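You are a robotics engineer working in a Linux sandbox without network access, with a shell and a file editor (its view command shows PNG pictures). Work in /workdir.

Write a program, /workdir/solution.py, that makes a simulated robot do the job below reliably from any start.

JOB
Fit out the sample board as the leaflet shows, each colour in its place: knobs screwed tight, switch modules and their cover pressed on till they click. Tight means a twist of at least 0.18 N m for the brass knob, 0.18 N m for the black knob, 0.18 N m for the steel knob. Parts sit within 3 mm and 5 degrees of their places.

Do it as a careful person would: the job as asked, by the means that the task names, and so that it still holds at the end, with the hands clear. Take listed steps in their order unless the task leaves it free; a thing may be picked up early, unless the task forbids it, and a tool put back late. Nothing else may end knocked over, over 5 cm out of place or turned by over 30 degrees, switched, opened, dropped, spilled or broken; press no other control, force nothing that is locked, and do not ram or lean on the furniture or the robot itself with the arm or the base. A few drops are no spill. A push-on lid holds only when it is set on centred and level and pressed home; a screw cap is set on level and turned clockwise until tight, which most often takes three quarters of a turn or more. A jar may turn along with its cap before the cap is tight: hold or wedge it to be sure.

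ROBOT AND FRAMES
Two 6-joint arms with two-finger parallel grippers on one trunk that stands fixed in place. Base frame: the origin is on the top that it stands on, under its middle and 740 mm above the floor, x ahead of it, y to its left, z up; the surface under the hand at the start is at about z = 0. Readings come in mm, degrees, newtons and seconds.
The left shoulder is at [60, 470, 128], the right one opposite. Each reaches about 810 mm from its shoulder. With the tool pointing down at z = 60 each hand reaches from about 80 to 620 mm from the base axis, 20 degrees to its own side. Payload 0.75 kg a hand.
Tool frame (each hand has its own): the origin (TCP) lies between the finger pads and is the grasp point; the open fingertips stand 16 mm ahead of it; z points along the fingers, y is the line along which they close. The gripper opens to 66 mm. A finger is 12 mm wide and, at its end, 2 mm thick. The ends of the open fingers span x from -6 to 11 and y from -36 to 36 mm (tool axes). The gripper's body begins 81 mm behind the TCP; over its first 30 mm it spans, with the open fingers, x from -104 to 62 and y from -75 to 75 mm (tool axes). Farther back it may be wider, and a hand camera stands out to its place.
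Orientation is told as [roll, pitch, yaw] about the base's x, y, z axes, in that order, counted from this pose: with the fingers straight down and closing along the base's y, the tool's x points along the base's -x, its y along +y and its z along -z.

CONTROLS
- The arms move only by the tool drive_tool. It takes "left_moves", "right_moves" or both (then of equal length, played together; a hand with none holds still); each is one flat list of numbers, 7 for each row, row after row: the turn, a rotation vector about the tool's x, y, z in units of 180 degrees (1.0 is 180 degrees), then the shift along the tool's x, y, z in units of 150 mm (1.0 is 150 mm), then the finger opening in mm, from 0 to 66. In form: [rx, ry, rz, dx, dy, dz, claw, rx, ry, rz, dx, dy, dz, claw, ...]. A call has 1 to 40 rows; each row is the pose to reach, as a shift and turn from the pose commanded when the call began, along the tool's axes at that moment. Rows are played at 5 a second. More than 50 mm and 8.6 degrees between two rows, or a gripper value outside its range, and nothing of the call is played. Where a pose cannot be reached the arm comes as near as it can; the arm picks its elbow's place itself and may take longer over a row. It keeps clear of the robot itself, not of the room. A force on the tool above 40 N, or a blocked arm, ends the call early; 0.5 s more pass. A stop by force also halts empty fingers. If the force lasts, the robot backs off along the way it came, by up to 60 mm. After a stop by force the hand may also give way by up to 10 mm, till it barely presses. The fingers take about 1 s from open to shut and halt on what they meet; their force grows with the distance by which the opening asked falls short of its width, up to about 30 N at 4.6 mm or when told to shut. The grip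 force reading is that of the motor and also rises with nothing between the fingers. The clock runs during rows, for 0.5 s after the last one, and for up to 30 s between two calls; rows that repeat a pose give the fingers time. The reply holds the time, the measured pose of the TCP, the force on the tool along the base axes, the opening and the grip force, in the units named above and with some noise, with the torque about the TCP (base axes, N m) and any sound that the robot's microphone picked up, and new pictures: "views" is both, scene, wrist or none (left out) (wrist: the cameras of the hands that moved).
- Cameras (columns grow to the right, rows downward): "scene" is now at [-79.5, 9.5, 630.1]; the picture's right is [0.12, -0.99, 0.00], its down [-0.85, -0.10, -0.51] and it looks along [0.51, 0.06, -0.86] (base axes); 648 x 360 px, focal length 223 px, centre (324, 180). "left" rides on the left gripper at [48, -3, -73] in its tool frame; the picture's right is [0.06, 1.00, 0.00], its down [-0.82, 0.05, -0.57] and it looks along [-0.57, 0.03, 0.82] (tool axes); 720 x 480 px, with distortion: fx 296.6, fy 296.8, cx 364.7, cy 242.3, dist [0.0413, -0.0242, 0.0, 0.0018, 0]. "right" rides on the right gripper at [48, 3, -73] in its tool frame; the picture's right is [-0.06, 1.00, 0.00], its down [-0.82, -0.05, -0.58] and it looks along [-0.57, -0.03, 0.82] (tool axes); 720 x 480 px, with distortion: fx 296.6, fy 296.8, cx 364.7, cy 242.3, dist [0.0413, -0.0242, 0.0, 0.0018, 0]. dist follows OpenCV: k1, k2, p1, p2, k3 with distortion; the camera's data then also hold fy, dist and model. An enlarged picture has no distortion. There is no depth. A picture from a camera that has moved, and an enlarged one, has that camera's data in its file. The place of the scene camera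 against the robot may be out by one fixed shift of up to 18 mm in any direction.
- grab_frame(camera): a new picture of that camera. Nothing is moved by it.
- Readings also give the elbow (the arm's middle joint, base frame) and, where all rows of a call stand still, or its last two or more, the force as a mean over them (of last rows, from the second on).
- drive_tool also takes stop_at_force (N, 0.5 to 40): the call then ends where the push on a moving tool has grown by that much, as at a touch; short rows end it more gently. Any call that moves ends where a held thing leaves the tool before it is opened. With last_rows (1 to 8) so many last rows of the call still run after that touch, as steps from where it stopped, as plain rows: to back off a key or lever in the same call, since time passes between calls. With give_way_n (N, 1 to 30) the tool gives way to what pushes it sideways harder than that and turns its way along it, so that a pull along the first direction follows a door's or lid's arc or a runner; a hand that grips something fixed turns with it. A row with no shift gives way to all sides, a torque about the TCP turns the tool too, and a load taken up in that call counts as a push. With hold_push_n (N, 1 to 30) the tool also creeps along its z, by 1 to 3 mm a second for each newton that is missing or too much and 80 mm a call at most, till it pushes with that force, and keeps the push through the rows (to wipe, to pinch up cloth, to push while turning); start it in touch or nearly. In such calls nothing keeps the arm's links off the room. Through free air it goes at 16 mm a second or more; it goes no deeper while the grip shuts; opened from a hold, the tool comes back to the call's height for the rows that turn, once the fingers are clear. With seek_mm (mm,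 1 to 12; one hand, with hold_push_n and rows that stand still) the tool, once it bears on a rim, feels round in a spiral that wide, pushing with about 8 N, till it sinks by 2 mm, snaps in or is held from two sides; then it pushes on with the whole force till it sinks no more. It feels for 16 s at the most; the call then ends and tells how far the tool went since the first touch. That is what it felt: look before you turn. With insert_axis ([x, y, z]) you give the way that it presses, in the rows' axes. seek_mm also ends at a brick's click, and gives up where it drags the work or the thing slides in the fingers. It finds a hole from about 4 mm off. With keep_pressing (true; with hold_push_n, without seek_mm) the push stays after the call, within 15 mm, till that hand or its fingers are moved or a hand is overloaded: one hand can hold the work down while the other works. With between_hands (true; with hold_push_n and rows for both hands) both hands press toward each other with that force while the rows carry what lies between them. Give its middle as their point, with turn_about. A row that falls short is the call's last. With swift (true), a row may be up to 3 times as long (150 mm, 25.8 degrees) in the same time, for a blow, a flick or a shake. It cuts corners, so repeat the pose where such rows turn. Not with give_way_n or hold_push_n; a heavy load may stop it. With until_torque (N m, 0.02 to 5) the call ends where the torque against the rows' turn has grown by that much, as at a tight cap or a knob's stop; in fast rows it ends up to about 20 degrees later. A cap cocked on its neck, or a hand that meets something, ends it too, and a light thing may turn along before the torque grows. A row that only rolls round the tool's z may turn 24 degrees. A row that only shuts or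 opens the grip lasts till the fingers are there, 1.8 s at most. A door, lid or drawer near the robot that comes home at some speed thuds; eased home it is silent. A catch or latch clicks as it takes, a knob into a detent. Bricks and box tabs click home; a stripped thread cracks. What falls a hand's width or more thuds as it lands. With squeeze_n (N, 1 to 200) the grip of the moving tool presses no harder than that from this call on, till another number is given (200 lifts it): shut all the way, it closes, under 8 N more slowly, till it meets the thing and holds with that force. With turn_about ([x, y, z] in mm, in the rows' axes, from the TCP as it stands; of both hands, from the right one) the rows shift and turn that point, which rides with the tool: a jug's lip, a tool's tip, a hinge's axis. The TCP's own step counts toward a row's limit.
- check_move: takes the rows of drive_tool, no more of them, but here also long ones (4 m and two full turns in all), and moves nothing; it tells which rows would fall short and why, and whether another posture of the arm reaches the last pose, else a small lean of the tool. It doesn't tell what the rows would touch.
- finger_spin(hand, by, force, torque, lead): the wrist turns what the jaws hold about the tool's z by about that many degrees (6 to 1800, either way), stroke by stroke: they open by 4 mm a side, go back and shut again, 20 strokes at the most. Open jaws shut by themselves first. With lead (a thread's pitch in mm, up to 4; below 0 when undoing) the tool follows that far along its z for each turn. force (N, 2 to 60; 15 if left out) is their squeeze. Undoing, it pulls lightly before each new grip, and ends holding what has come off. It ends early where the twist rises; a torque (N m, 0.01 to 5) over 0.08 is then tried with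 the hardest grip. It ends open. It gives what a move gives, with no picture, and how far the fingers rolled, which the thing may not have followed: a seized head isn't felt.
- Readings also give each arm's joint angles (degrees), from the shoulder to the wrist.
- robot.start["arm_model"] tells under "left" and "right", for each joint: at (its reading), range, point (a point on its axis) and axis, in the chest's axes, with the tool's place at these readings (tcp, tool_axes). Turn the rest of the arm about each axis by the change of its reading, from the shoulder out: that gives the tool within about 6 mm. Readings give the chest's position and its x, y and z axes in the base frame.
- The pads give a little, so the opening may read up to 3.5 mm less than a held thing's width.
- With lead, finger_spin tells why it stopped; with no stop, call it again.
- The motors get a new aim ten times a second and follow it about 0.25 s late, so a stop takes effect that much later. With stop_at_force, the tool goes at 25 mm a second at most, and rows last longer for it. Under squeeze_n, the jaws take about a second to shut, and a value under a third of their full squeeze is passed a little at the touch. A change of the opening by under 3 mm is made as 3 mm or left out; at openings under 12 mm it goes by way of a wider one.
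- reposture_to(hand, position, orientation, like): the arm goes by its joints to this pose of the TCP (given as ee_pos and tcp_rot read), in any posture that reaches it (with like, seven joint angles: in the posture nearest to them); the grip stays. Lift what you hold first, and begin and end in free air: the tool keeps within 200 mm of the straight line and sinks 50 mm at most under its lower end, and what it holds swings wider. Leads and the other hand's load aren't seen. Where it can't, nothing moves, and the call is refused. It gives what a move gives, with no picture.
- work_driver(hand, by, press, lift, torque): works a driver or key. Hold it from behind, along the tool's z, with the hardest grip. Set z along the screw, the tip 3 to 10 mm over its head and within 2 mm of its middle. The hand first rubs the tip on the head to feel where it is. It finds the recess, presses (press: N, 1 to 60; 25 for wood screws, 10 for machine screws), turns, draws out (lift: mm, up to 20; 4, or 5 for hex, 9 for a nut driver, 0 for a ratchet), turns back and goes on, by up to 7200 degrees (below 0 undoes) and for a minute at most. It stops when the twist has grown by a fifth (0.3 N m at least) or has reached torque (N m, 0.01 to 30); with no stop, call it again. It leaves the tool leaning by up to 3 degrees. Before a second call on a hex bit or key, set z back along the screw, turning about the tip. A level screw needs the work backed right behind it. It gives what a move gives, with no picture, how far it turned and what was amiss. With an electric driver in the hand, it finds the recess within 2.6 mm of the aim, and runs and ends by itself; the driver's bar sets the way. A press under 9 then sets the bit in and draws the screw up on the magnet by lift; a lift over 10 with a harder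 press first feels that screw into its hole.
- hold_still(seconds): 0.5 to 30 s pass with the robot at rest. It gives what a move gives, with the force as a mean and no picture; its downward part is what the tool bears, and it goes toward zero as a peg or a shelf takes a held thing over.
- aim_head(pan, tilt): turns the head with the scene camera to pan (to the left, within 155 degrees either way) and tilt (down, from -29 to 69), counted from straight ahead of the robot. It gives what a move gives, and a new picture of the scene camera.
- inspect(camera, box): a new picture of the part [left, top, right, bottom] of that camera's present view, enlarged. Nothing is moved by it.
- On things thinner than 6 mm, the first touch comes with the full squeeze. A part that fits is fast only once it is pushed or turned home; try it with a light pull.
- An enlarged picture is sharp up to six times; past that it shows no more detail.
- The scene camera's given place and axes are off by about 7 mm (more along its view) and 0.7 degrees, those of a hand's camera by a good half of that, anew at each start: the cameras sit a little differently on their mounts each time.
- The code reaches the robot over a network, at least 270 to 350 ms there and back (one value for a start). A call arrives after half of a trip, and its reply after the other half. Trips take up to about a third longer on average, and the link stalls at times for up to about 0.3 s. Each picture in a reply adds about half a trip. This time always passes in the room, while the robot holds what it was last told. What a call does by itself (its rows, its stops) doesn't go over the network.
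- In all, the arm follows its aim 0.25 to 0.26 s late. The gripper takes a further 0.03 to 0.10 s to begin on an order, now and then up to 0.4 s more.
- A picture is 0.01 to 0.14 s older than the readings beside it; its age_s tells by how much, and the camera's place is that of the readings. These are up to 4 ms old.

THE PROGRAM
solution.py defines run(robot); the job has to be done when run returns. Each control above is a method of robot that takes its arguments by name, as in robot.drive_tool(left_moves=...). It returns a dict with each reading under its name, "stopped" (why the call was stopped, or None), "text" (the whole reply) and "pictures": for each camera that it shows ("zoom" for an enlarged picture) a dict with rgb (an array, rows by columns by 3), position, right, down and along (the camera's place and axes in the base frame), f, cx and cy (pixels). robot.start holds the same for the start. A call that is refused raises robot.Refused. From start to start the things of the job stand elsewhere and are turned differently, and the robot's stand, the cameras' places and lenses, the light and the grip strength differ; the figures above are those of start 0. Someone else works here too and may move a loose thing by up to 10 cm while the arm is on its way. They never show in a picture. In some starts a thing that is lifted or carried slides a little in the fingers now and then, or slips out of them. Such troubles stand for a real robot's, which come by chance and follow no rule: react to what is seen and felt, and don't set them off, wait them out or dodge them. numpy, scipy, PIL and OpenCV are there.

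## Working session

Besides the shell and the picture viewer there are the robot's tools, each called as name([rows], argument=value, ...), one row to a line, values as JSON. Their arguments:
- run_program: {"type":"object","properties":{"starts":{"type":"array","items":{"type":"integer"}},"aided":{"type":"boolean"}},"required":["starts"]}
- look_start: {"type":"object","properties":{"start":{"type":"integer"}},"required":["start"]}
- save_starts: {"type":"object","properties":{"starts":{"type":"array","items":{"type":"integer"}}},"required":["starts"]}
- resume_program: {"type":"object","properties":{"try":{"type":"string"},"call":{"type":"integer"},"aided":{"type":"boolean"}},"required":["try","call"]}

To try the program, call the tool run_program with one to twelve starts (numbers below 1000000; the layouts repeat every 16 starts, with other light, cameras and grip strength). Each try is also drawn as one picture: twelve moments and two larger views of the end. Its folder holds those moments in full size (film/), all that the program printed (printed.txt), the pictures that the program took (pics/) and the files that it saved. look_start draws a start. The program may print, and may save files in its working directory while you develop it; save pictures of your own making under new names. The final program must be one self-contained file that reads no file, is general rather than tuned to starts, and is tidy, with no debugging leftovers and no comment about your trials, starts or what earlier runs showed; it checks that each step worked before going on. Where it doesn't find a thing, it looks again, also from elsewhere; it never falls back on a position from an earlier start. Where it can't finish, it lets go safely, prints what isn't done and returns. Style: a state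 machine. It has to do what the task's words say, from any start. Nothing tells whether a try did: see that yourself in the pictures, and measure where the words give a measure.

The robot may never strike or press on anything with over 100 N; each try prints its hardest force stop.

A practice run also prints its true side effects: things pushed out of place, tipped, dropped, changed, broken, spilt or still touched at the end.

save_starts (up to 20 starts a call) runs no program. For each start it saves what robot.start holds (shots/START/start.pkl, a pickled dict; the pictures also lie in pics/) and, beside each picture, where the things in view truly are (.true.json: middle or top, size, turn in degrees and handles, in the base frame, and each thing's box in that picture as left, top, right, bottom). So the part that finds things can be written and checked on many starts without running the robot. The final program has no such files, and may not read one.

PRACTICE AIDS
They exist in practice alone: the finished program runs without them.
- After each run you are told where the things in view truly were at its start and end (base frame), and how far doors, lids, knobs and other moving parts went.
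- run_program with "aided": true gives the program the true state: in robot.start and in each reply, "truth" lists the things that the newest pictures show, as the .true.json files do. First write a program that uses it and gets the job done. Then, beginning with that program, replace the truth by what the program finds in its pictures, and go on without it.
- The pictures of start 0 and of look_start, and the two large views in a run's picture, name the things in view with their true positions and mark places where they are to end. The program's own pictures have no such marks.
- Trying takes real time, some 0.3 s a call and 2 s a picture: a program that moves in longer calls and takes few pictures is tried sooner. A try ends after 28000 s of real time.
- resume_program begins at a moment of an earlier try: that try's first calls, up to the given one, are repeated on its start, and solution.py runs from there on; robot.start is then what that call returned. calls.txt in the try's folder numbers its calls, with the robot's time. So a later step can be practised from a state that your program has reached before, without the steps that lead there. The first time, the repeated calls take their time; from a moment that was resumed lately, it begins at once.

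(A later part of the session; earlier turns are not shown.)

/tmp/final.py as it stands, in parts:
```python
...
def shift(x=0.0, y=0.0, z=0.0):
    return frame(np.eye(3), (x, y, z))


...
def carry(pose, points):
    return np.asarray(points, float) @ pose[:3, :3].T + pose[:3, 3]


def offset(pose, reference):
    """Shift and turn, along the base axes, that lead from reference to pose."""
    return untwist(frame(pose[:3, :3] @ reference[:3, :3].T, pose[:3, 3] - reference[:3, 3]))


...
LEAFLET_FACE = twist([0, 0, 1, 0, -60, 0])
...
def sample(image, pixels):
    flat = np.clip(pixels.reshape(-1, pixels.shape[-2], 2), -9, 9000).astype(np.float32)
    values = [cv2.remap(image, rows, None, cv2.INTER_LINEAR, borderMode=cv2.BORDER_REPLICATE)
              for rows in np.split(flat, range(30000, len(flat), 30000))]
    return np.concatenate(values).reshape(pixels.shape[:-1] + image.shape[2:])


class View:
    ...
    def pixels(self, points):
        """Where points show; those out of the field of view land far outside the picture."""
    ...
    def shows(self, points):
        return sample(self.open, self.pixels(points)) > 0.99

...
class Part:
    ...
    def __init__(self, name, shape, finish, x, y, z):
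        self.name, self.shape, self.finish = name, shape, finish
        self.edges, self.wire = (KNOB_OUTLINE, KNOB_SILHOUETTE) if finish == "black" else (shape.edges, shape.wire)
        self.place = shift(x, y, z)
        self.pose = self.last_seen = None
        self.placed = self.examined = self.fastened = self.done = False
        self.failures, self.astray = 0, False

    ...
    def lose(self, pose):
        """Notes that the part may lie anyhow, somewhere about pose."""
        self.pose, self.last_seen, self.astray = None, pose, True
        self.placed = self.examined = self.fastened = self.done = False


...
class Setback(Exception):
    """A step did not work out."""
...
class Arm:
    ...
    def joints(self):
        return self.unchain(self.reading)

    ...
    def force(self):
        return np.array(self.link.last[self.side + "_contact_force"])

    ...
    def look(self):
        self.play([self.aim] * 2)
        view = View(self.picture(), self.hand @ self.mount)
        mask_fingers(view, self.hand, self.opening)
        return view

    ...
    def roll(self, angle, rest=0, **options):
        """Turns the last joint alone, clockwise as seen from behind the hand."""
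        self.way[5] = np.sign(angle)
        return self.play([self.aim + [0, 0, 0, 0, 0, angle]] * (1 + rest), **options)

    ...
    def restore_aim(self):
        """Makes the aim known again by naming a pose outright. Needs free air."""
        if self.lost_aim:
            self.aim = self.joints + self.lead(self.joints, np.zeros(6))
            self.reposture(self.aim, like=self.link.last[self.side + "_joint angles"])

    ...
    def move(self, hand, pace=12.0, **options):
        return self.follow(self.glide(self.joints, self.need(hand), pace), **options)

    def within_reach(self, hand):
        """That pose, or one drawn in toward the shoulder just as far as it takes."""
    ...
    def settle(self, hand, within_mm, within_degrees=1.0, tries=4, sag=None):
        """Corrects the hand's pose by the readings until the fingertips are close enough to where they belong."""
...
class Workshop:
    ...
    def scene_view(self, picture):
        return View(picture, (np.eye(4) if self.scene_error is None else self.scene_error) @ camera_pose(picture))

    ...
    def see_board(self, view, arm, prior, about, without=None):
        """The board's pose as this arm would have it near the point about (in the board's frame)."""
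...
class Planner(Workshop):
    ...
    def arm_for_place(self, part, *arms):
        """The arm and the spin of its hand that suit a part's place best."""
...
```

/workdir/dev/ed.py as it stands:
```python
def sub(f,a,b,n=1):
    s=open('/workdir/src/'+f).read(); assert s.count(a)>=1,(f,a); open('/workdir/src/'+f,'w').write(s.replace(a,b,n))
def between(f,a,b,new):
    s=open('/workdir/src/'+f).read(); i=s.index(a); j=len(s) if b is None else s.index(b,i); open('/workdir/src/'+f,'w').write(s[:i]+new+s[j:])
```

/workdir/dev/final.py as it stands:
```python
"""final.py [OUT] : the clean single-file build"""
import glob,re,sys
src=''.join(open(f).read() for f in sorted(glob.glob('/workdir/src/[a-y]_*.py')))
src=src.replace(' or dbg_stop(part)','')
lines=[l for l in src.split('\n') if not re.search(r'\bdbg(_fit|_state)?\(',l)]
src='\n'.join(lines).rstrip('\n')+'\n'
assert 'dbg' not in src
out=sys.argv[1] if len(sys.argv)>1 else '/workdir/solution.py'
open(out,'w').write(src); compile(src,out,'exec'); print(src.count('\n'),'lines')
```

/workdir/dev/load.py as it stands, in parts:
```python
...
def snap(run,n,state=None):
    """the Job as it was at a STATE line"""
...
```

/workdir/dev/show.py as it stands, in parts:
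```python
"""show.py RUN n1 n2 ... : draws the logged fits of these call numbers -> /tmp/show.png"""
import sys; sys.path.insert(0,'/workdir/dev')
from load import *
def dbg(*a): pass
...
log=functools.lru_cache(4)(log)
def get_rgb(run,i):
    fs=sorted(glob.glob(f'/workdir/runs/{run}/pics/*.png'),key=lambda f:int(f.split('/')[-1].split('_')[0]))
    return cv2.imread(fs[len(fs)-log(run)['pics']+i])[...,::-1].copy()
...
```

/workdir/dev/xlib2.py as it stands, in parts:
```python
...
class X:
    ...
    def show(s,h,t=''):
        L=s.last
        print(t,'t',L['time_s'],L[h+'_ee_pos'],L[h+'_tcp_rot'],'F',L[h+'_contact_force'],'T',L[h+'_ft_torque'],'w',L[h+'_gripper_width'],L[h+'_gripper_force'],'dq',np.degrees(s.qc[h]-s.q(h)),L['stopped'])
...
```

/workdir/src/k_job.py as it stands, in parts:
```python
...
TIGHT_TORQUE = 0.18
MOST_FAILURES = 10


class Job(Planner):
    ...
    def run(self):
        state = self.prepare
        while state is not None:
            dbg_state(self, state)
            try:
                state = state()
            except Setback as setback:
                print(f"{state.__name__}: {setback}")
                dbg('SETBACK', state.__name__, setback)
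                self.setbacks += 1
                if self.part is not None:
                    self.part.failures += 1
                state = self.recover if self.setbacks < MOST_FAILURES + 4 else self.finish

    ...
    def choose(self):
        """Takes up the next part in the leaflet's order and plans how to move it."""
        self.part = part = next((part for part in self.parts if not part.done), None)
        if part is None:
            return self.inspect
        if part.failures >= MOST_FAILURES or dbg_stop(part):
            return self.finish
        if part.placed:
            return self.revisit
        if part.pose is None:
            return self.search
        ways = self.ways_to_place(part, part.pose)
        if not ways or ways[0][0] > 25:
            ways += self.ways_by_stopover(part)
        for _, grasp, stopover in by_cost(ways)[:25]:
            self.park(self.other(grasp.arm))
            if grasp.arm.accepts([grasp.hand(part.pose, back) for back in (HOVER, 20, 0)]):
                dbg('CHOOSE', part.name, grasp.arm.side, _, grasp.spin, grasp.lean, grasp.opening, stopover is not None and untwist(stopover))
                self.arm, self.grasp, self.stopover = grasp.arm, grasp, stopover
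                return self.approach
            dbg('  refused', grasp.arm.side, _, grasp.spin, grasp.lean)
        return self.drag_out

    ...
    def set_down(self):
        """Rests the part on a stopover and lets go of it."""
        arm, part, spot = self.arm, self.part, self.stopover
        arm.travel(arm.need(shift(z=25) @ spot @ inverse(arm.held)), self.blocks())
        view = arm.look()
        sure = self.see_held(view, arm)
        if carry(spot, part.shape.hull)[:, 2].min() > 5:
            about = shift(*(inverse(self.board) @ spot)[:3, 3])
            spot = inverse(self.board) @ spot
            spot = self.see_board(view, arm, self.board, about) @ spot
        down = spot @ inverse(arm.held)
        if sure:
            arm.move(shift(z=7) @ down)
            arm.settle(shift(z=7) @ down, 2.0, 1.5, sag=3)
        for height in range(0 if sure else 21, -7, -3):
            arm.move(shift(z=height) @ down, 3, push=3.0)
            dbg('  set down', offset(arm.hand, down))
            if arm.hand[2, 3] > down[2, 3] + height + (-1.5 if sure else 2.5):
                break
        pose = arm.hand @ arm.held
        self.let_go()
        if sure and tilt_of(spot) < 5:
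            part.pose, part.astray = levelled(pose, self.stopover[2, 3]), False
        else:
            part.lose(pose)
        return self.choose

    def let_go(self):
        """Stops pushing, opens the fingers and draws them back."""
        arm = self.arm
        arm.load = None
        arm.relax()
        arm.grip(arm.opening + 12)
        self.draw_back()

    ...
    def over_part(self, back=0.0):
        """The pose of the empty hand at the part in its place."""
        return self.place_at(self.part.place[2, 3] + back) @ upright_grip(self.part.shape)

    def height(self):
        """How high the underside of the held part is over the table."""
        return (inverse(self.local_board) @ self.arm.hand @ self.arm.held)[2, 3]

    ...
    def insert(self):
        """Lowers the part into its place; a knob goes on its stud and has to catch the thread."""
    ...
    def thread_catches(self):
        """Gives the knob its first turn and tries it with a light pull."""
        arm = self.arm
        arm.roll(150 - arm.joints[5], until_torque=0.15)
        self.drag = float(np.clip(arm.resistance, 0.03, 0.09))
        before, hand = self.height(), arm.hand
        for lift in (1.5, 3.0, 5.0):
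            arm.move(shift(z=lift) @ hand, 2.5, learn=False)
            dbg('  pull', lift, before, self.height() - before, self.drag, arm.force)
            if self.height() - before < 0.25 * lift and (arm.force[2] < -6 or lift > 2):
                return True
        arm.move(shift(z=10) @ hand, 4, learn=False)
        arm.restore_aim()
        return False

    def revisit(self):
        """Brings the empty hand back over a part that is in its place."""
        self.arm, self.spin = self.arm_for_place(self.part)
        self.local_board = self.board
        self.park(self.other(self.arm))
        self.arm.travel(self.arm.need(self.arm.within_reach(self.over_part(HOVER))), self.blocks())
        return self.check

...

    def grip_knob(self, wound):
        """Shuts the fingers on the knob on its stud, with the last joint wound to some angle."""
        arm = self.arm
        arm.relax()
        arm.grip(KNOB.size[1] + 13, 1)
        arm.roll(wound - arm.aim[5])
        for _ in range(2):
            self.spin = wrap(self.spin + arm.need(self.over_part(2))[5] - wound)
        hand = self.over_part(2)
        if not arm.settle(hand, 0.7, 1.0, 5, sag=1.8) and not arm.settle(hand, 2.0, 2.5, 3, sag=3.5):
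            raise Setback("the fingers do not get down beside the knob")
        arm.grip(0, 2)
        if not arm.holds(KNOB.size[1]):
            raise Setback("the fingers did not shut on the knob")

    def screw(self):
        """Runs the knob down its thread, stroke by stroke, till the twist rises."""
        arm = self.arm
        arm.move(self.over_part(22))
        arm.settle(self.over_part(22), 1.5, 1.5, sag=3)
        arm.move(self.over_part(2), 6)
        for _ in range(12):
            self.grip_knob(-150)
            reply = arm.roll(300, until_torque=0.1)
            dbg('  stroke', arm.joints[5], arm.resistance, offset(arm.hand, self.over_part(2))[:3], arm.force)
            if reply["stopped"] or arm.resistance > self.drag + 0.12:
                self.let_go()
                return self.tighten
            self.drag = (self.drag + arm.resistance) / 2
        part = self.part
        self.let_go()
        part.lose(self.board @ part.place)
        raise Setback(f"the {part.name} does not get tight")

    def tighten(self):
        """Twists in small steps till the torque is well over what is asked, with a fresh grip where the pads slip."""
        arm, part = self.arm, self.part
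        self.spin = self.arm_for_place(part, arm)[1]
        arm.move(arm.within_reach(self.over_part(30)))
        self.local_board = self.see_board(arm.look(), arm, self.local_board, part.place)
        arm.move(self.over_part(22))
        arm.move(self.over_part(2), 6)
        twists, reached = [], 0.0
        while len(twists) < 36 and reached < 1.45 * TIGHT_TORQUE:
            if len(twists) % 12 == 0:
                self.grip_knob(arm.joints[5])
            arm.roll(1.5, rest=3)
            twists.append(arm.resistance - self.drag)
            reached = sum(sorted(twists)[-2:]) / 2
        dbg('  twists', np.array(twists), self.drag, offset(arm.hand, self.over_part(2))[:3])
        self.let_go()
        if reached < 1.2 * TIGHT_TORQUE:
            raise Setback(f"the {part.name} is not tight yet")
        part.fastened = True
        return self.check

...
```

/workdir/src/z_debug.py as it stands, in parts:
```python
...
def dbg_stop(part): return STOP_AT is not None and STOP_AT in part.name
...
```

```bash
cd /workdir && cat > /tmp/e.py <<'E'
import sys; sys.path.insert(0,'/workdir/dev')
from ed import *
between('k_job.py','        for lift in (1.5, 3.0, 5.0):','    def revisit(self):','''        for lift in (1.5, 3.0):
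            arm.move(shift(z=lift) @ hand, 2.5, learn=False)
            dbg('  pull', lift, before, self.height() - before, self.drag, arm.force)
            if self.height() - before > 0.6:
                arm.move(shift(z=10) @ hand, 4, learn=False)
                arm.restore_aim()
                return False
            if arm.force[2] < -6:
                break
        return True

''')
sub('k_job.py','''    def grip_knob(self, wound):''','''    def reach_knob(self):
        """Has a fresh look at the board and lowers the open fingers beside the knob on its stud."""
        arm, part = self.arm, self.part
        self.spin = self.arm_for_place(part, arm)[1]
        arm.move(arm.within_reach(self.over_part(30)))
        self.local_board = self.see_board(arm.look(), arm, self.local_board, part.place)
        arm.move(self.over_part(22))
        arm.settle(self.over_part(22), 1.5, 1.5, sag=3)
        arm.move(self.over_part(2), 6)

    def grip_knob(self, wound):''')
between('k_job.py','    def screw(self):','        twists, reached = [], 0.0','''    def screw(self):
        """Runs the knob down its thread, stroke by stroke, till the twist rises."""
        arm, part = self.arm, self.part
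        self.reach_knob()
        for _ in range(12):
            self.grip_knob(-150)
            reply = arm.roll(300, until_torque=0.1)
            dbg('  stroke', arm.joints[5], arm.resistance, offset(arm.hand, self.over_part(2))[:3], arm.force)
            if reply["stopped"] or arm.resistance > self.drag + 0.12:
                self.let_go()
                return self.tighten
            self.drag = (self.drag + arm.resistance) / 2
            if math.hypot(*offset(arm.hand, self.over_part(2))[:2]) > 2.5:  # An off-centre grip can shift the board.
                self.let_go()
                self.reach_knob()
        self.let_go()
        part.lose(self.board @ part.place)
        raise Setback(f"the {part.name} does not get tight")

    def tighten(self):
        """Twists in small steps till the torque is well over what is asked, with a fresh grip where the pads slip."""
        arm, part = self.arm, self.part
        self.reach_knob()
''')
sub('k_job.py','MOST_FAILURES = 10\n','MOST_FAILURES = 10\nMOST_RESTS = 12\n')
sub('k_job.py','if part.failures >= MOST_FAILURES or dbg_stop(part):','if part.failures >= MOST_FAILURES or part.rests >= MOST_RESTS or dbg_stop(part):')
sub('k_job.py','''        pose = arm.hand @ arm.held
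        self.let_go()
''','''        pose = arm.hand @ arm.held
        part.rests += 1
        self.let_go()
''')
sub('e_parts.py','self.failures, self.astray = 0, False','self.failures, self.rests, self.astray = 0, 0, False')
sub('k_job.py','''            except Setback as setback:
                print(f"{state.__name__}: {setback}")''','''            except (Setback, ValueError) as setback:
                print(f"{state.__name__}: {setback}")''')
sub('k_job.py',"dbg('SETBACK', state.__name__, setback)","dbg('SETBACK', state.__name__, setback, '' if isinstance(setback, Setback) else traceback.format_exc())")
E
python3 /tmp/e.py; python3 dev/final.py /tmp/final.py && python3 dev/lint.py /tmp/final.py | grep -v unknown
cd dev && python3 - <<'E'
from show import *
ims=[]
for run in ['026_start%d'%k for k in range(80,92)]+['029_start92','029_start93','029_start94','021_start47']:
    try: L=log(run)
    except Exception as e: print(run,e); continue
    job=snap(run,*[k for k in L['snaps'] if k[1]=='choose'][0])
    P=[p for c in L['calls'] if c['call']=='inspect' for p in c['pics']][:2]
    out=np.zeros((230,320,3),np.uint8); u,v=np.meshgrid(np.linspace(210,-210,320),np.linspace(304,0,230))
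    pts=carry(job.leaflet@LEAFLET_FACE,np.stack([v,u,0*u],-1))
    for p in P:
        V=job.scene_view(dict(p,rgb=get_rgb(run,p['index']))); ok=V.shows(pts); out[ok]=sample(V.rgb,V.pixels(pts))[ok]
    ims.append(out)
while len(ims)%4: ims.append(ims[0]*0)
cv2.imwrite('/tmp/show.png',np.vstack([np.hstack(ims[i:i+4]) for i in range(0,len(ims),4)])[...,::-1])
E
```

```text
2428 lines
unused attrs []
long lines []
```

View /tmp/show.png

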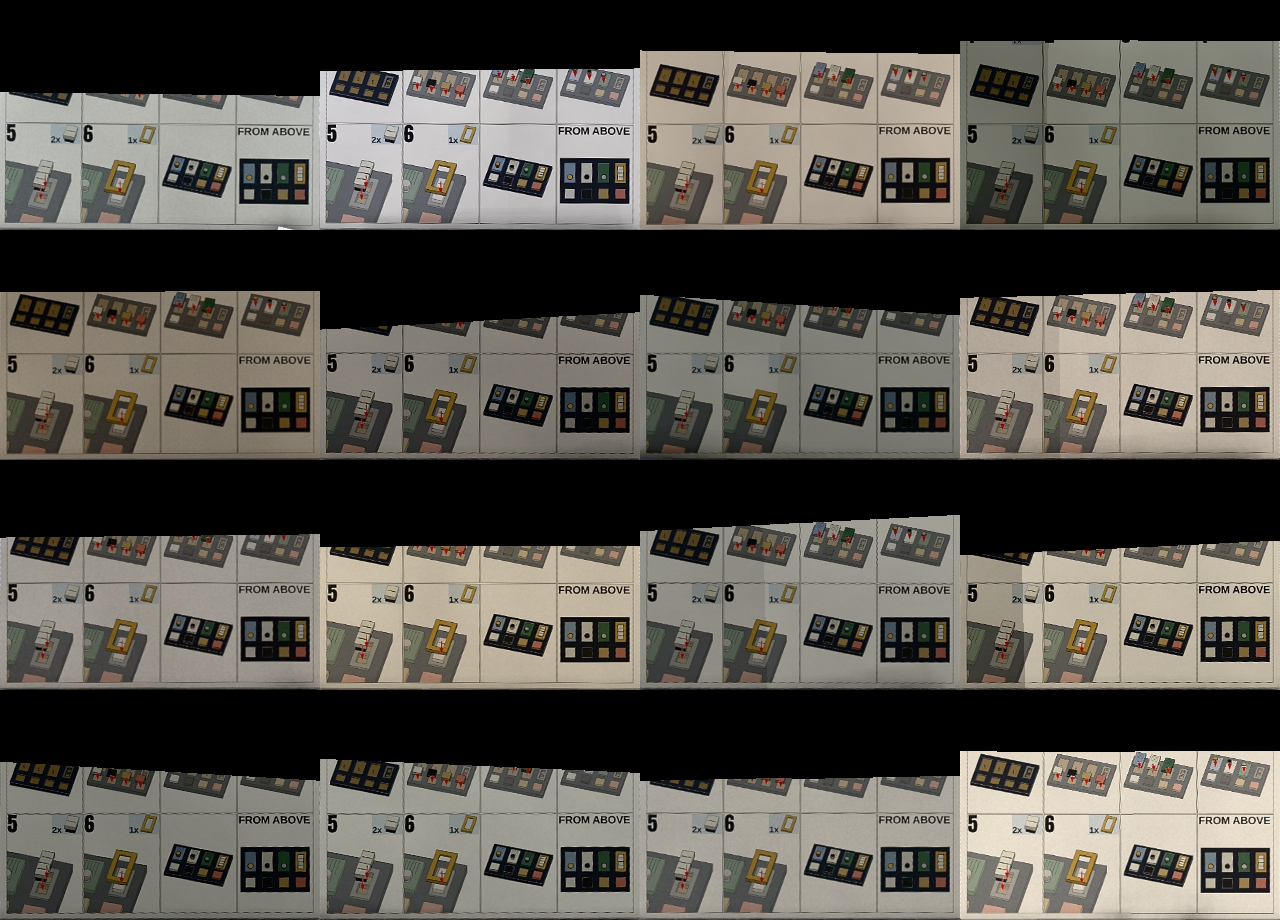

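```bash
cd /workdir && python3 dev/final.py && python3 dev/lint.py solution.py; wc -l solution.py; ls src; sed -n 1,420p solution.py
```

```text
2428 lines
unused attrs []
unknown attrs ['Refused', '__dict__', 'along', 'as_euler', 'as_matrix', 'as_rotvec', 'contrast', 'default_rng', 'face_a', 'face_b', 'from_euler', 'from_matrix', 'group', 'needs', 'normal', 'outward', 'point', 'product', 'slack', 'start', 'x']
long lines []
2428 solution.py
a_base.py
b_shapes.py
c_view.py
d_survey.py
d_trail.py
e_parts.py
f_hand.py
g_arm.py
h_plan.py
i_shop.py
j_plan.py
k_job.py
z_debug.py
"""Fits out the sample board: stones, doors, knobs, switch modules and cover, in the leaflet's order.

Lengths are in mm and angles in degrees unless a name says otherwise. Poses are 4 x 4 matrices.
A part's own frame has its origin in the middle of its underside and x along its long side.
"""
import itertools
import math

import cv2
import numpy as np
from scipy.optimize import least_squares
from scipy.spatial.transform import Rotation

# ---------------------------------------------------------------------------------------------
# Poses
# ---------------------------------------------------------------------------------------------

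UP = np.array([0.0, 0.0, 1.0])
FLIP = np.diag([-1.0, 1.0, -1.0, 1.0])


def frame(rotation, position):
    pose = np.eye(4)
    pose[:3, :3] = rotation
    pose[:3, 3] = position
    return pose


def shift(x=0.0, y=0.0, z=0.0):
    return frame(np.eye(3), (x, y, z))


def planar(x, y, z, yaw):
    c, s = math.cos(math.radians(yaw)), math.sin(math.radians(yaw))
    return frame([[c, -s, 0], [s, c, 0], [0, 0, 1]], (x, y, z))


def turn_z(angle):
    return planar(0, 0, 0, angle)


def turn_x(angle):
    return twist([0, 0, 0, angle, 0, 0])


def turn_y(angle):
    return twist([0, 0, 0, 0, angle, 0])


def twist(vector):
    """The pose given by a shift and a rotation vector."""
    return frame(cv2.Rodrigues(np.radians(np.array(vector[3:6], float)))[0], vector[:3])


def untwist(pose):
    return np.r_[pose[:3, 3], np.degrees(Rotation.from_matrix(pose[:3, :3]).as_rotvec())]


def inverse(pose):
    return frame(pose[:3, :3].T, -pose[:3, :3].T @ pose[:3, 3])


def carry(pose, points):
    return np.asarray(points, float) @ pose[:3, :3].T + pose[:3, 3]


def offset(pose, reference):
    """Shift and turn, along the base axes, that lead from reference to pose."""
    return untwist(frame(pose[:3, :3] @ reference[:3, :3].T, pose[:3, 3] - reference[:3, 3]))


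def yaw_of(pose):
    return math.degrees(math.atan2(pose[1, 0], pose[0, 0]))


def tilt_of(pose):
    return math.degrees(math.acos(np.clip(pose[2, 2], -1, 1)))


def levelled(pose, z):
    return planar(pose[0, 3], pose[1, 3], z, yaw_of(pose))


def wrap(angle, period=360.0):
    return (angle + period / 2) % period - period / 2


def unit(vectors):
    return vectors / np.maximum(np.linalg.norm(vectors, axis=-1, keepdims=True), 1e-9)


def grid(*axes):
    return np.stack(np.meshgrid(*axes, indexing="ij"), -1).reshape(-1, len(axes))


def span(reach, step):
    count = int(math.ceil(reach / step))
    return np.arange(-count, count + 1) * float(step)


# ---------------------------------------------------------------------------------------------
# Shapes
# ---------------------------------------------------------------------------------------------

ANY, DARK_INSIDE, BRIGHT_INSIDE, WARM_INSIDE = range(4)
EITHER_FACE, ONE_FACE, FIRST_FACE = range(3)


class Edges:
    """Points along the edges of a shape, each with the two faces that meet there."""

    FIELDS = ("point", "along", "outward", "face_a", "face_b", "contrast", "slack", "group", "needs")

    def __init__(self, **fields):
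        self.__dict__.update(fields)

    @staticmethod
    def run(points, along, outward, face_a, face_b, contrast=ANY):
        """One edge. Its slack, which is none at first, tells how far it may lie from its nominal place."""
        count = len(points)
        vectors = [unit(np.broadcast_to(np.array(v, float), (count, 3))) for v in (along, outward, face_a, face_b)]
        marks = [np.full(count, value) for value in (contrast, 0.0, 0, EITHER_FACE)]
        return Edges(**dict(zip(Edges.FIELDS, [np.array(points, float), *vectors, *marks])))

    @staticmethod
    def join(parts):
        fields = {name: np.concatenate([getattr(part, name) for part in parts]) for name in Edges.FIELDS}
        starts = np.cumsum([0] + [part.group.max(initial=0) + 1 for part in parts])
        fields["group"] = np.concatenate([part.group + start for part, start in zip(parts, starts)])
        return Edges(**fields)

    def changed(self, **fields):
        return Edges(**dict(self.__dict__, **fields))

    def moved(self, pose, slack=0.0):
        turned = {name: getattr(self, name) @ pose[:3, :3].T for name in ("along", "outward", "face_a", "face_b")}
        return self.changed(point=carry(pose, self.point), slack=self.slack + slack, **turned)

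    def peeping(self, slope):
        """The same edges under an overhang: they show only to a look that is flatter than slope."""
        return self.changed(face_b=unit(self.outward - slope * UP))

    def outlined(self, needs=ONE_FACE):
        """The same edges where they cannot be told from their own faces: they show only in the outline."""
        return self.changed(needs=np.full(len(self.point), needs))

    def facing(self, eye):
        sight = unit(eye - self.point)
        a, b = ((sight * face).sum(-1) > 0.06 for face in (self.face_a, self.face_b))
        return np.choose(self.needs, [a | b, a ^ b, a & ~b])

    def only(self, chosen):
        return Edges(**{name: getattr(self, name)[chosen] for name in Edges.FIELDS})


def line(start, end, outward, face_a, face_b, step, contrast=ANY, margin=1.5):
    start, end = np.array(start, float), np.array(end, float)
    length = np.linalg.norm(end - start)
    steps = np.linspace(margin, length - margin, max(3, int(length / step) + 1)) / length
    return Edges.run(start + steps[:, None] * (end - start), end - start, outward, face_a, face_b, contrast)


def rectangle(x, y, z, length, width, step, face=UP, contrast=ANY, margin=1.5):
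    """The four edges of a level face that looks up or down."""
    sides = []
    for out in np.array([[1.0, 0, 0], [-1, 0, 0], [0, 1, 0], [0, -1, 0]]):
        half = np.array([length / 2, width / 2, 0])
        middle, reach = np.array([x, y, z]) + out * half, out[[1, 0, 2]] * half
        sides.append(line(middle - reach, middle + reach, out, face, out, step, contrast, margin))
    return Edges.join(sides)


def circle(x, z, radius, count, face_a, face_b, contrast=ANY):
    """A level circle in four arcs; the faces are given as (outward, upward)."""
    arcs = []
    for angle in np.split((np.arange(count) + 0.5) * 2 * np.pi / count + np.pi / 4, 4):
        out = np.stack([np.cos(angle), np.sin(angle), 0 * angle], 1)
        arcs.append(Edges.run(out * radius + [x, 0, z], np.cross(UP, out), out, out * face_a[0] + UP * face_a[1],
                              out * face_b[0] + UP * face_b[1], contrast))
    return Edges.join(arcs)


def cuboid(length, width, bottom, top, step):
    return Edges.join([rectangle(0, 0, top, length, width, step),
                       rectangle(0, 0, bottom, length, width, step * 1.5, -UP)])


def uprights(length, width, bottom, top, step):
    """The four upright edges of a box."""
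    return Edges.join([line((x * length / 2, y * width / 2, bottom), (x * length / 2, y * width / 2, top), (x, y, 0),
                            (x, 0, 0), (0, y, 0), step) for x, y in grid([-1, 1], [-1, 1])])


def limbs(radius, bottom, top, step):
    """The sides of an upright cylinder, which show as edges only in its outline."""
    side = line((radius, 0, bottom), (radius, 0, top), (1, 0, 0), (1, -0.27, 0), (1, 0.27, 0), step).outlined()
    return Edges.join([side.moved(turn_z(angle), 0.2) for angle in range(0, 360, 30)])


def knurls(radius, bottom, top, step):
    """Grooves all round an upright cylinder; they tell which way its axis points, but hardly where it is."""
    groove = line((radius, 0, bottom), (radius, 0, top), (0, 1, 0), (1, 0, -0.5), (1, 0, -0.5), step)
    return Edges.join([groove.moved(turn_z(angle), 0.8) for angle in range(0, 360, 30)])


def slab(length, width, levels):
    """Points that fill level rectangles."""
    return grid(*(np.linspace(-side / 2, side / 2, 2 + int(side / 9)) for side in (length, width)), levels)


def rings(radius, levels):
    return np.vstack([circle(0, z, radius, 12, (0, 1), (0, 1)).point for z in levels])


class Block:
    """An upright or tilted box that hides things and must not be touched."""

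    def __init__(self, pose, size):
        self.half = np.array(size, float) / 2
        self.pose = pose @ shift(z=self.half[2])

    def distance(self, points):
        beyond = np.abs(carry(inverse(self.pose), points)) - self.half
        return np.linalg.norm(np.maximum(beyond, 0), axis=-1) + np.minimum(beyond.max(-1), 0)

    def entry(self, eye, points, margin):
        """How far along the way from eye to each point the block begins, as a share of that way."""
        local = inverse(self.pose)
        start = carry(local, eye)
        ray = carry(local, points) - start
        ray = np.where(np.abs(ray) < 1e-9, 1e-9, ray)
        a, b = (-self.half - margin - start) / ray, (self.half + margin - start) / ray
        near, far = np.minimum(a, b).max(-1), np.maximum(a, b).min(-1)
        return np.where((near < far) & (far > 0), near, np.inf)

    def hides(self, eye, points, margin=1.0):
        return self.entry(eye, points, margin) < 1


class Shape:
    """One kind of part.

    edges are those that fix its pose from above, and more_edges those that matter when it lies otherwise. hull holds
    the points on which it can rest, and tumbles the turns by which it can fall over. period is the turn after which
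    it looks the same, and grip_depth tells how far the fingertips reach down its sides.
    """

    def __init__(self, size, edges, more_edges, hull, tumbles, period, grip_depth):
        self.size, self.edges, self.hull, self.tumbles = np.array(size, float), edges, hull, tumbles
        self.wire = Edges.join([edges.changed(contrast=0 * edges.contrast), *more_edges])
        self.height, self.period, self.grip_depth = self.size[2], period, grip_depth
        self.middle = shift(z=self.height / 2)


HOLE_X = -20.0
STONE = Shape((50, 50, 20), cuboid(50, 50, 0, 20, 2.5), [uprights(50, 50, 0, 20, 3.0)],
              slab(50, 50, [0, 20]), [turn_y(90)], 90, 10.0)
DOOR = Shape((100, 56, 18),
             Edges.join([cuboid(100, 56, 0, 18, 3.0), circle(HOLE_X, 18, 3.3, 16, (0, 1), (0, 1), DARK_INSIDE)]),
             [uprights(100, 56, 0, 18, 3.0)], slab(100, 56, [0]), [], 360, 9.0)
KNOB = Shape((27, 27, 26),
             Edges.join([circle(0, 26, 12.55, 48, (0, 1), (1, 0.1)),
                         circle(0, 14, 13.2, 32, (1, 0), (0, -1)).moved(shift(), 0.2)]),
             [limbs(13.2, 14, 26, 2.0), knurls(13.2, 15, 25, 2.5), limbs(6.8, 3.5, 12, 2.0),
              circle(0, 0, 9, 32, (0, -1), (1, -0.45))],
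             np.vstack([rings(9, [0]), rings(13.2, [14, 26])]), [turn_y(90), turn_y(73), turn_y(180)], 0, 12.0)
KNOB_OUTLINE = Edges.join([circle(0, 25.3, 13.45, 48, (0, 1), (1, 0)), circle(0, 17.9, 13.15, 48, (1, 0), (0, -1)),
                           limbs(13.3, 17, 26, 2.0)]).outlined()
KNOB_SILHOUETTE = Edges.join(
    [edges.outlined() for edges in (circle(0, 25.3, 13.4, 48, (0, 1), (1, 0)), limbs(13.4, 14, 26, 2.0),
                                    circle(0, 17.9, 13.2, 48, (1, 0), (1, -0.6)), limbs(6.8, 2.5, 11, 2.0),
                                    circle(0, 14.3, 12.7, 40, (1, -0.6), (0, -1)))]
    + [circle(0, 0.3, 8.8, 32, *faces).outlined(FIRST_FACE) for faces in (((0, -1), (1, 0)), ((1, -0.7), (0, -1)))])
MODULE = Shape((36, 28, 27),
               Edges.join([rectangle(0, 0, 26.7, 35.5, 27.5, 1.8, margin=2.0),
                           rectangle(0, 0, 15.3, 35.7, 27.7, 1.8, -UP, BRIGHT_INSIDE, 2.0),
                           rectangle(0, 0, 0, 30, 24, 2.5, -UP, DARK_INSIDE).peeping(0.24)]
                          + [line((x, -11, 27), (x, 11, 27), (x, 0, 0), UP, UP, 1.5, DARK_INSIDE)
                             for x in (-0.55, 0.55)]),
               [uprights(35.6, 27.6, 15.3, 26.7, 2.0), uprights(30, 24, 0, 13, 2.5)],
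               np.vstack([slab(30, 24, [0]), slab(36, 28, [15, 27])]), [turn_y(85), turn_x(86), turn_y(180)], 180, 10.0)
COVER = Shape((102, 54, 10), Edges.join([cuboid(102, 54, 0, 10, 3.5), rectangle(0, 0, 10, 75, 29.6, 3.5)]),
              [], slab(102, 54, [0]), [], 180, 7.0)

BOARD_SIZE = (230.0, 350.0, 27.0)
BOARD_TOP = BOARD_SIZE[2]
POCKET_FLOOR = 21.0
FRAME_TOP = 33.0
STUD_TOP = 46.0
COLUMNS = (125.0, 40.0, -45.0, -130.0)
STONE_ROW, DOOR_ROW, MODULE_PITCH = -66.0, 40.0, 37.0
BOARD_EDGES = Edges.join(
    [rectangle(0, 0, BOARD_TOP, *BOARD_SIZE[:2], 5)]
    + [rectangle(STONE_ROW, y, BOARD_TOP, 51.6, 51.6, 4, contrast=WARM_INSIDE) for y in COLUMNS]
    + [rectangle(DOOR_ROW, y, BOARD_TOP, 101.6, 57.6, 4, contrast=WARM_INSIDE) for y in COLUMNS[:3]]
    + [rectangle(DOOR_ROW, COLUMNS[3], FRAME_TOP, 94, 46, 3, contrast=BRIGHT_INSIDE)]
    + [rectangle(DOOR_ROW + side * MODULE_PITCH / 2, COLUMNS[3], FRAME_TOP, 30.3, 24.4, 3, contrast=DARK_INSIDE)
       for side in (-1, 1)])

LEAFLET_FACE = twist([0, 0, 1, 0, -60, 0])
LEAFLET_EDGES = rectangle(152, 0, 0, 304, 420, 8).moved(LEAFLET_FACE)
SHOULDERS = {"left": np.array([60.0, 470.0]), "right": np.array([60.0, -470.0])}
POLE = np.array([20.0, 0.0])


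def solid_blocks(shape, pose, grow):
    """The blocks that a part fills; the cover is a frame round its window."""
    base = pose @ shift(z=-grow / 2)
    if shape is not COVER:
        return [Block(base, shape.size + grow)]
    bars = [(0, 20.9, 102, 12.2), (44.25, 0, 13.5, 54)]
    return [Block(base @ shift(side * x, side * y), np.add((length, width, shape.height), grow))
            for x, y, length, width in bars for side in (-1, 1)]


def board_block(board):
    return Block(board, BOARD_SIZE)


def leaflet_blocks(leaflet):
    """The leaning sheet and its stand; the leaflet's frame is in the middle of its front foot."""
    if leaflet is None:
        return []
    return [Block(leaflet @ LEAFLET_FACE @ shift(152, 0, -60), (306, 420, 60)),
            Block(leaflet @ shift(135), (120, 420, 130))]


# ---------------------------------------------------------------------------------------------
# Pictures, and fitting shapes to them
# ---------------------------------------------------------------------------------------------

def camera_pose(picture):
    left, _, right = np.linalg.svd(np.array([picture["right"], picture["down"], picture["along"]]).T)
    return frame(left @ right, picture["position"])


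def sample(image, pixels):
    flat = np.clip(pixels.reshape(-1, pixels.shape[-2], 2), -9, 9000).astype(np.float32)
    values = [cv2.remap(image, rows, None, cv2.INTER_LINEAR, borderMode=cv2.BORDER_REPLICATE)
              for rows in np.split(flat, range(30000, len(flat), 30000))]
    return np.concatenate(values).reshape(pixels.shape[:-1] + image.shape[2:])


class View:
    """A picture, the pose of its camera, and what blocks its sight."""

    def __init__(self, picture, pose):
        self.rgb = np.asarray(picture["rgb"])
        self.smooth = cv2.GaussianBlur(self.rgb.astype(np.float32), (0, 0), 0.8)
        self.focal = np.array([picture["f"], picture.get("fy") or picture["f"]], float)
        self.centre = np.array([picture["cx"], picture["cy"]]) - 0.5
        self.dist = picture.get("dist")
        self.pose = pose
        self.open = np.pad(np.ones(np.subtract(self.rgb.shape[:2], 8), np.float32), 4)
        self.ridge_maps = {}
        self.picture = picture

    @property
    def eye(self):
        return self.pose[:3, 3]

    def pixels(self, points):
        """Where points show; those out of the field of view land far outside the picture."""
        local = (points - self.eye) @ self.pose[:3, :3]
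        depth = np.maximum(local[..., 2], 1.0)
        x, y = local[..., 0] / depth, local[..., 1] / depth
        if self.dist is not None:
            k1, k2, p1, p2, k3 = self.dist
            square = np.minimum(x * x + y * y, 2.6)
            gain = 1 + square * (k1 + square * (k2 + square * k3))
            x, y = (x * gain + 2 * p1 * x * y + p2 * (square + 2 * x * x),
                    y * gain + p1 * (square + 2 * y * y) + 2 * p2 * x * y)
        return np.where(local[..., 2:] > 5, np.stack([x, y], -1) * self.focal + self.centre, -5000.0)

    def shows(self, points):
        return sample(self.open, self.pixels(points)) > 0.99

    def normals(self, edges):
        """Pixels of the edge points, with unit vectors along the edges and outward across them."""
        at = self.pixels(edges.point)
        along = unit(self.pixels(edges.point + 0.3 * edges.along) - at)
        across = along[:, ::-1] * [-1, 1]
        outward = ((self.pixels(edges.point + 0.3 * edges.outward) - at) * across).sum(1)
        return at, along, across * np.where(outward < 0, -1, 1)[:, None]

    def visible(self, edges, blocks=()):
        seen = edges.facing(self.eye) & self.shows(edges.point)
        for block in blocks:
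            seen &= ~block.hides(self.eye, edges.point)
        return seen

    def ridges(self, blur):
        if blur not in self.ridge_maps:
            self.ridge_maps[blur] = ridge_map(self.smooth, blur, self.open)
        return self.ridge_maps[blur]


def ridge_map(image, blur, valid):
    """Edge strength times the cosine and sine of twice the edge's direction: texture cancels in it."""
    scale = (image.mean(2, keepdims=True) + 40) * 8
    dx, dy = cv2.Sobel(image, cv2.CV_32F, 1, 0) / scale, cv2.Sobel(image, cv2.CV_32F, 0, 1) / scale
    xx, yy, xy = (dx * dx).sum(2), (dy * dy).sum(2), (dx * dy).sum(2)
    field = np.dstack([xx - yy, 2 * xy]) * (valid / (xx + yy + 0.04 ** 2))[..., None]
    return cv2.GaussianBlur(field.astype(np.float32), (0, 0), blur)


def edge_scores(view, edges, pose, moves, blur, blocks=()):
    """How well the edges fit the picture at pose @ move, for each (x, y, z, yaw) in moves."""
    scores = np.zeros(len(moves))
    for yaw in np.unique(moves[:, 3]):
        chosen = moves[:, 3] == yaw
        placed = edges.moved(pose @ planar(0, 0, 0, yaw))
        facing = placed.facing(view.eye)
        for block in blocks:
            facing &= ~block.hides(view.eye, placed.point)
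        placed = placed.only(np.flatnonzero(facing)[::1 + facing.sum() // 160])
        if len(placed.point):
            across = view.normals(placed)[2]
            double = np.stack([across[:, 0] ** 2 - across[:, 1] ** 2, 2 * across[:, 0] * across[:, 1]], 1)
            points = placed.point + (moves[chosen, :3] @ pose[:3, :3].T)[:, None]
```

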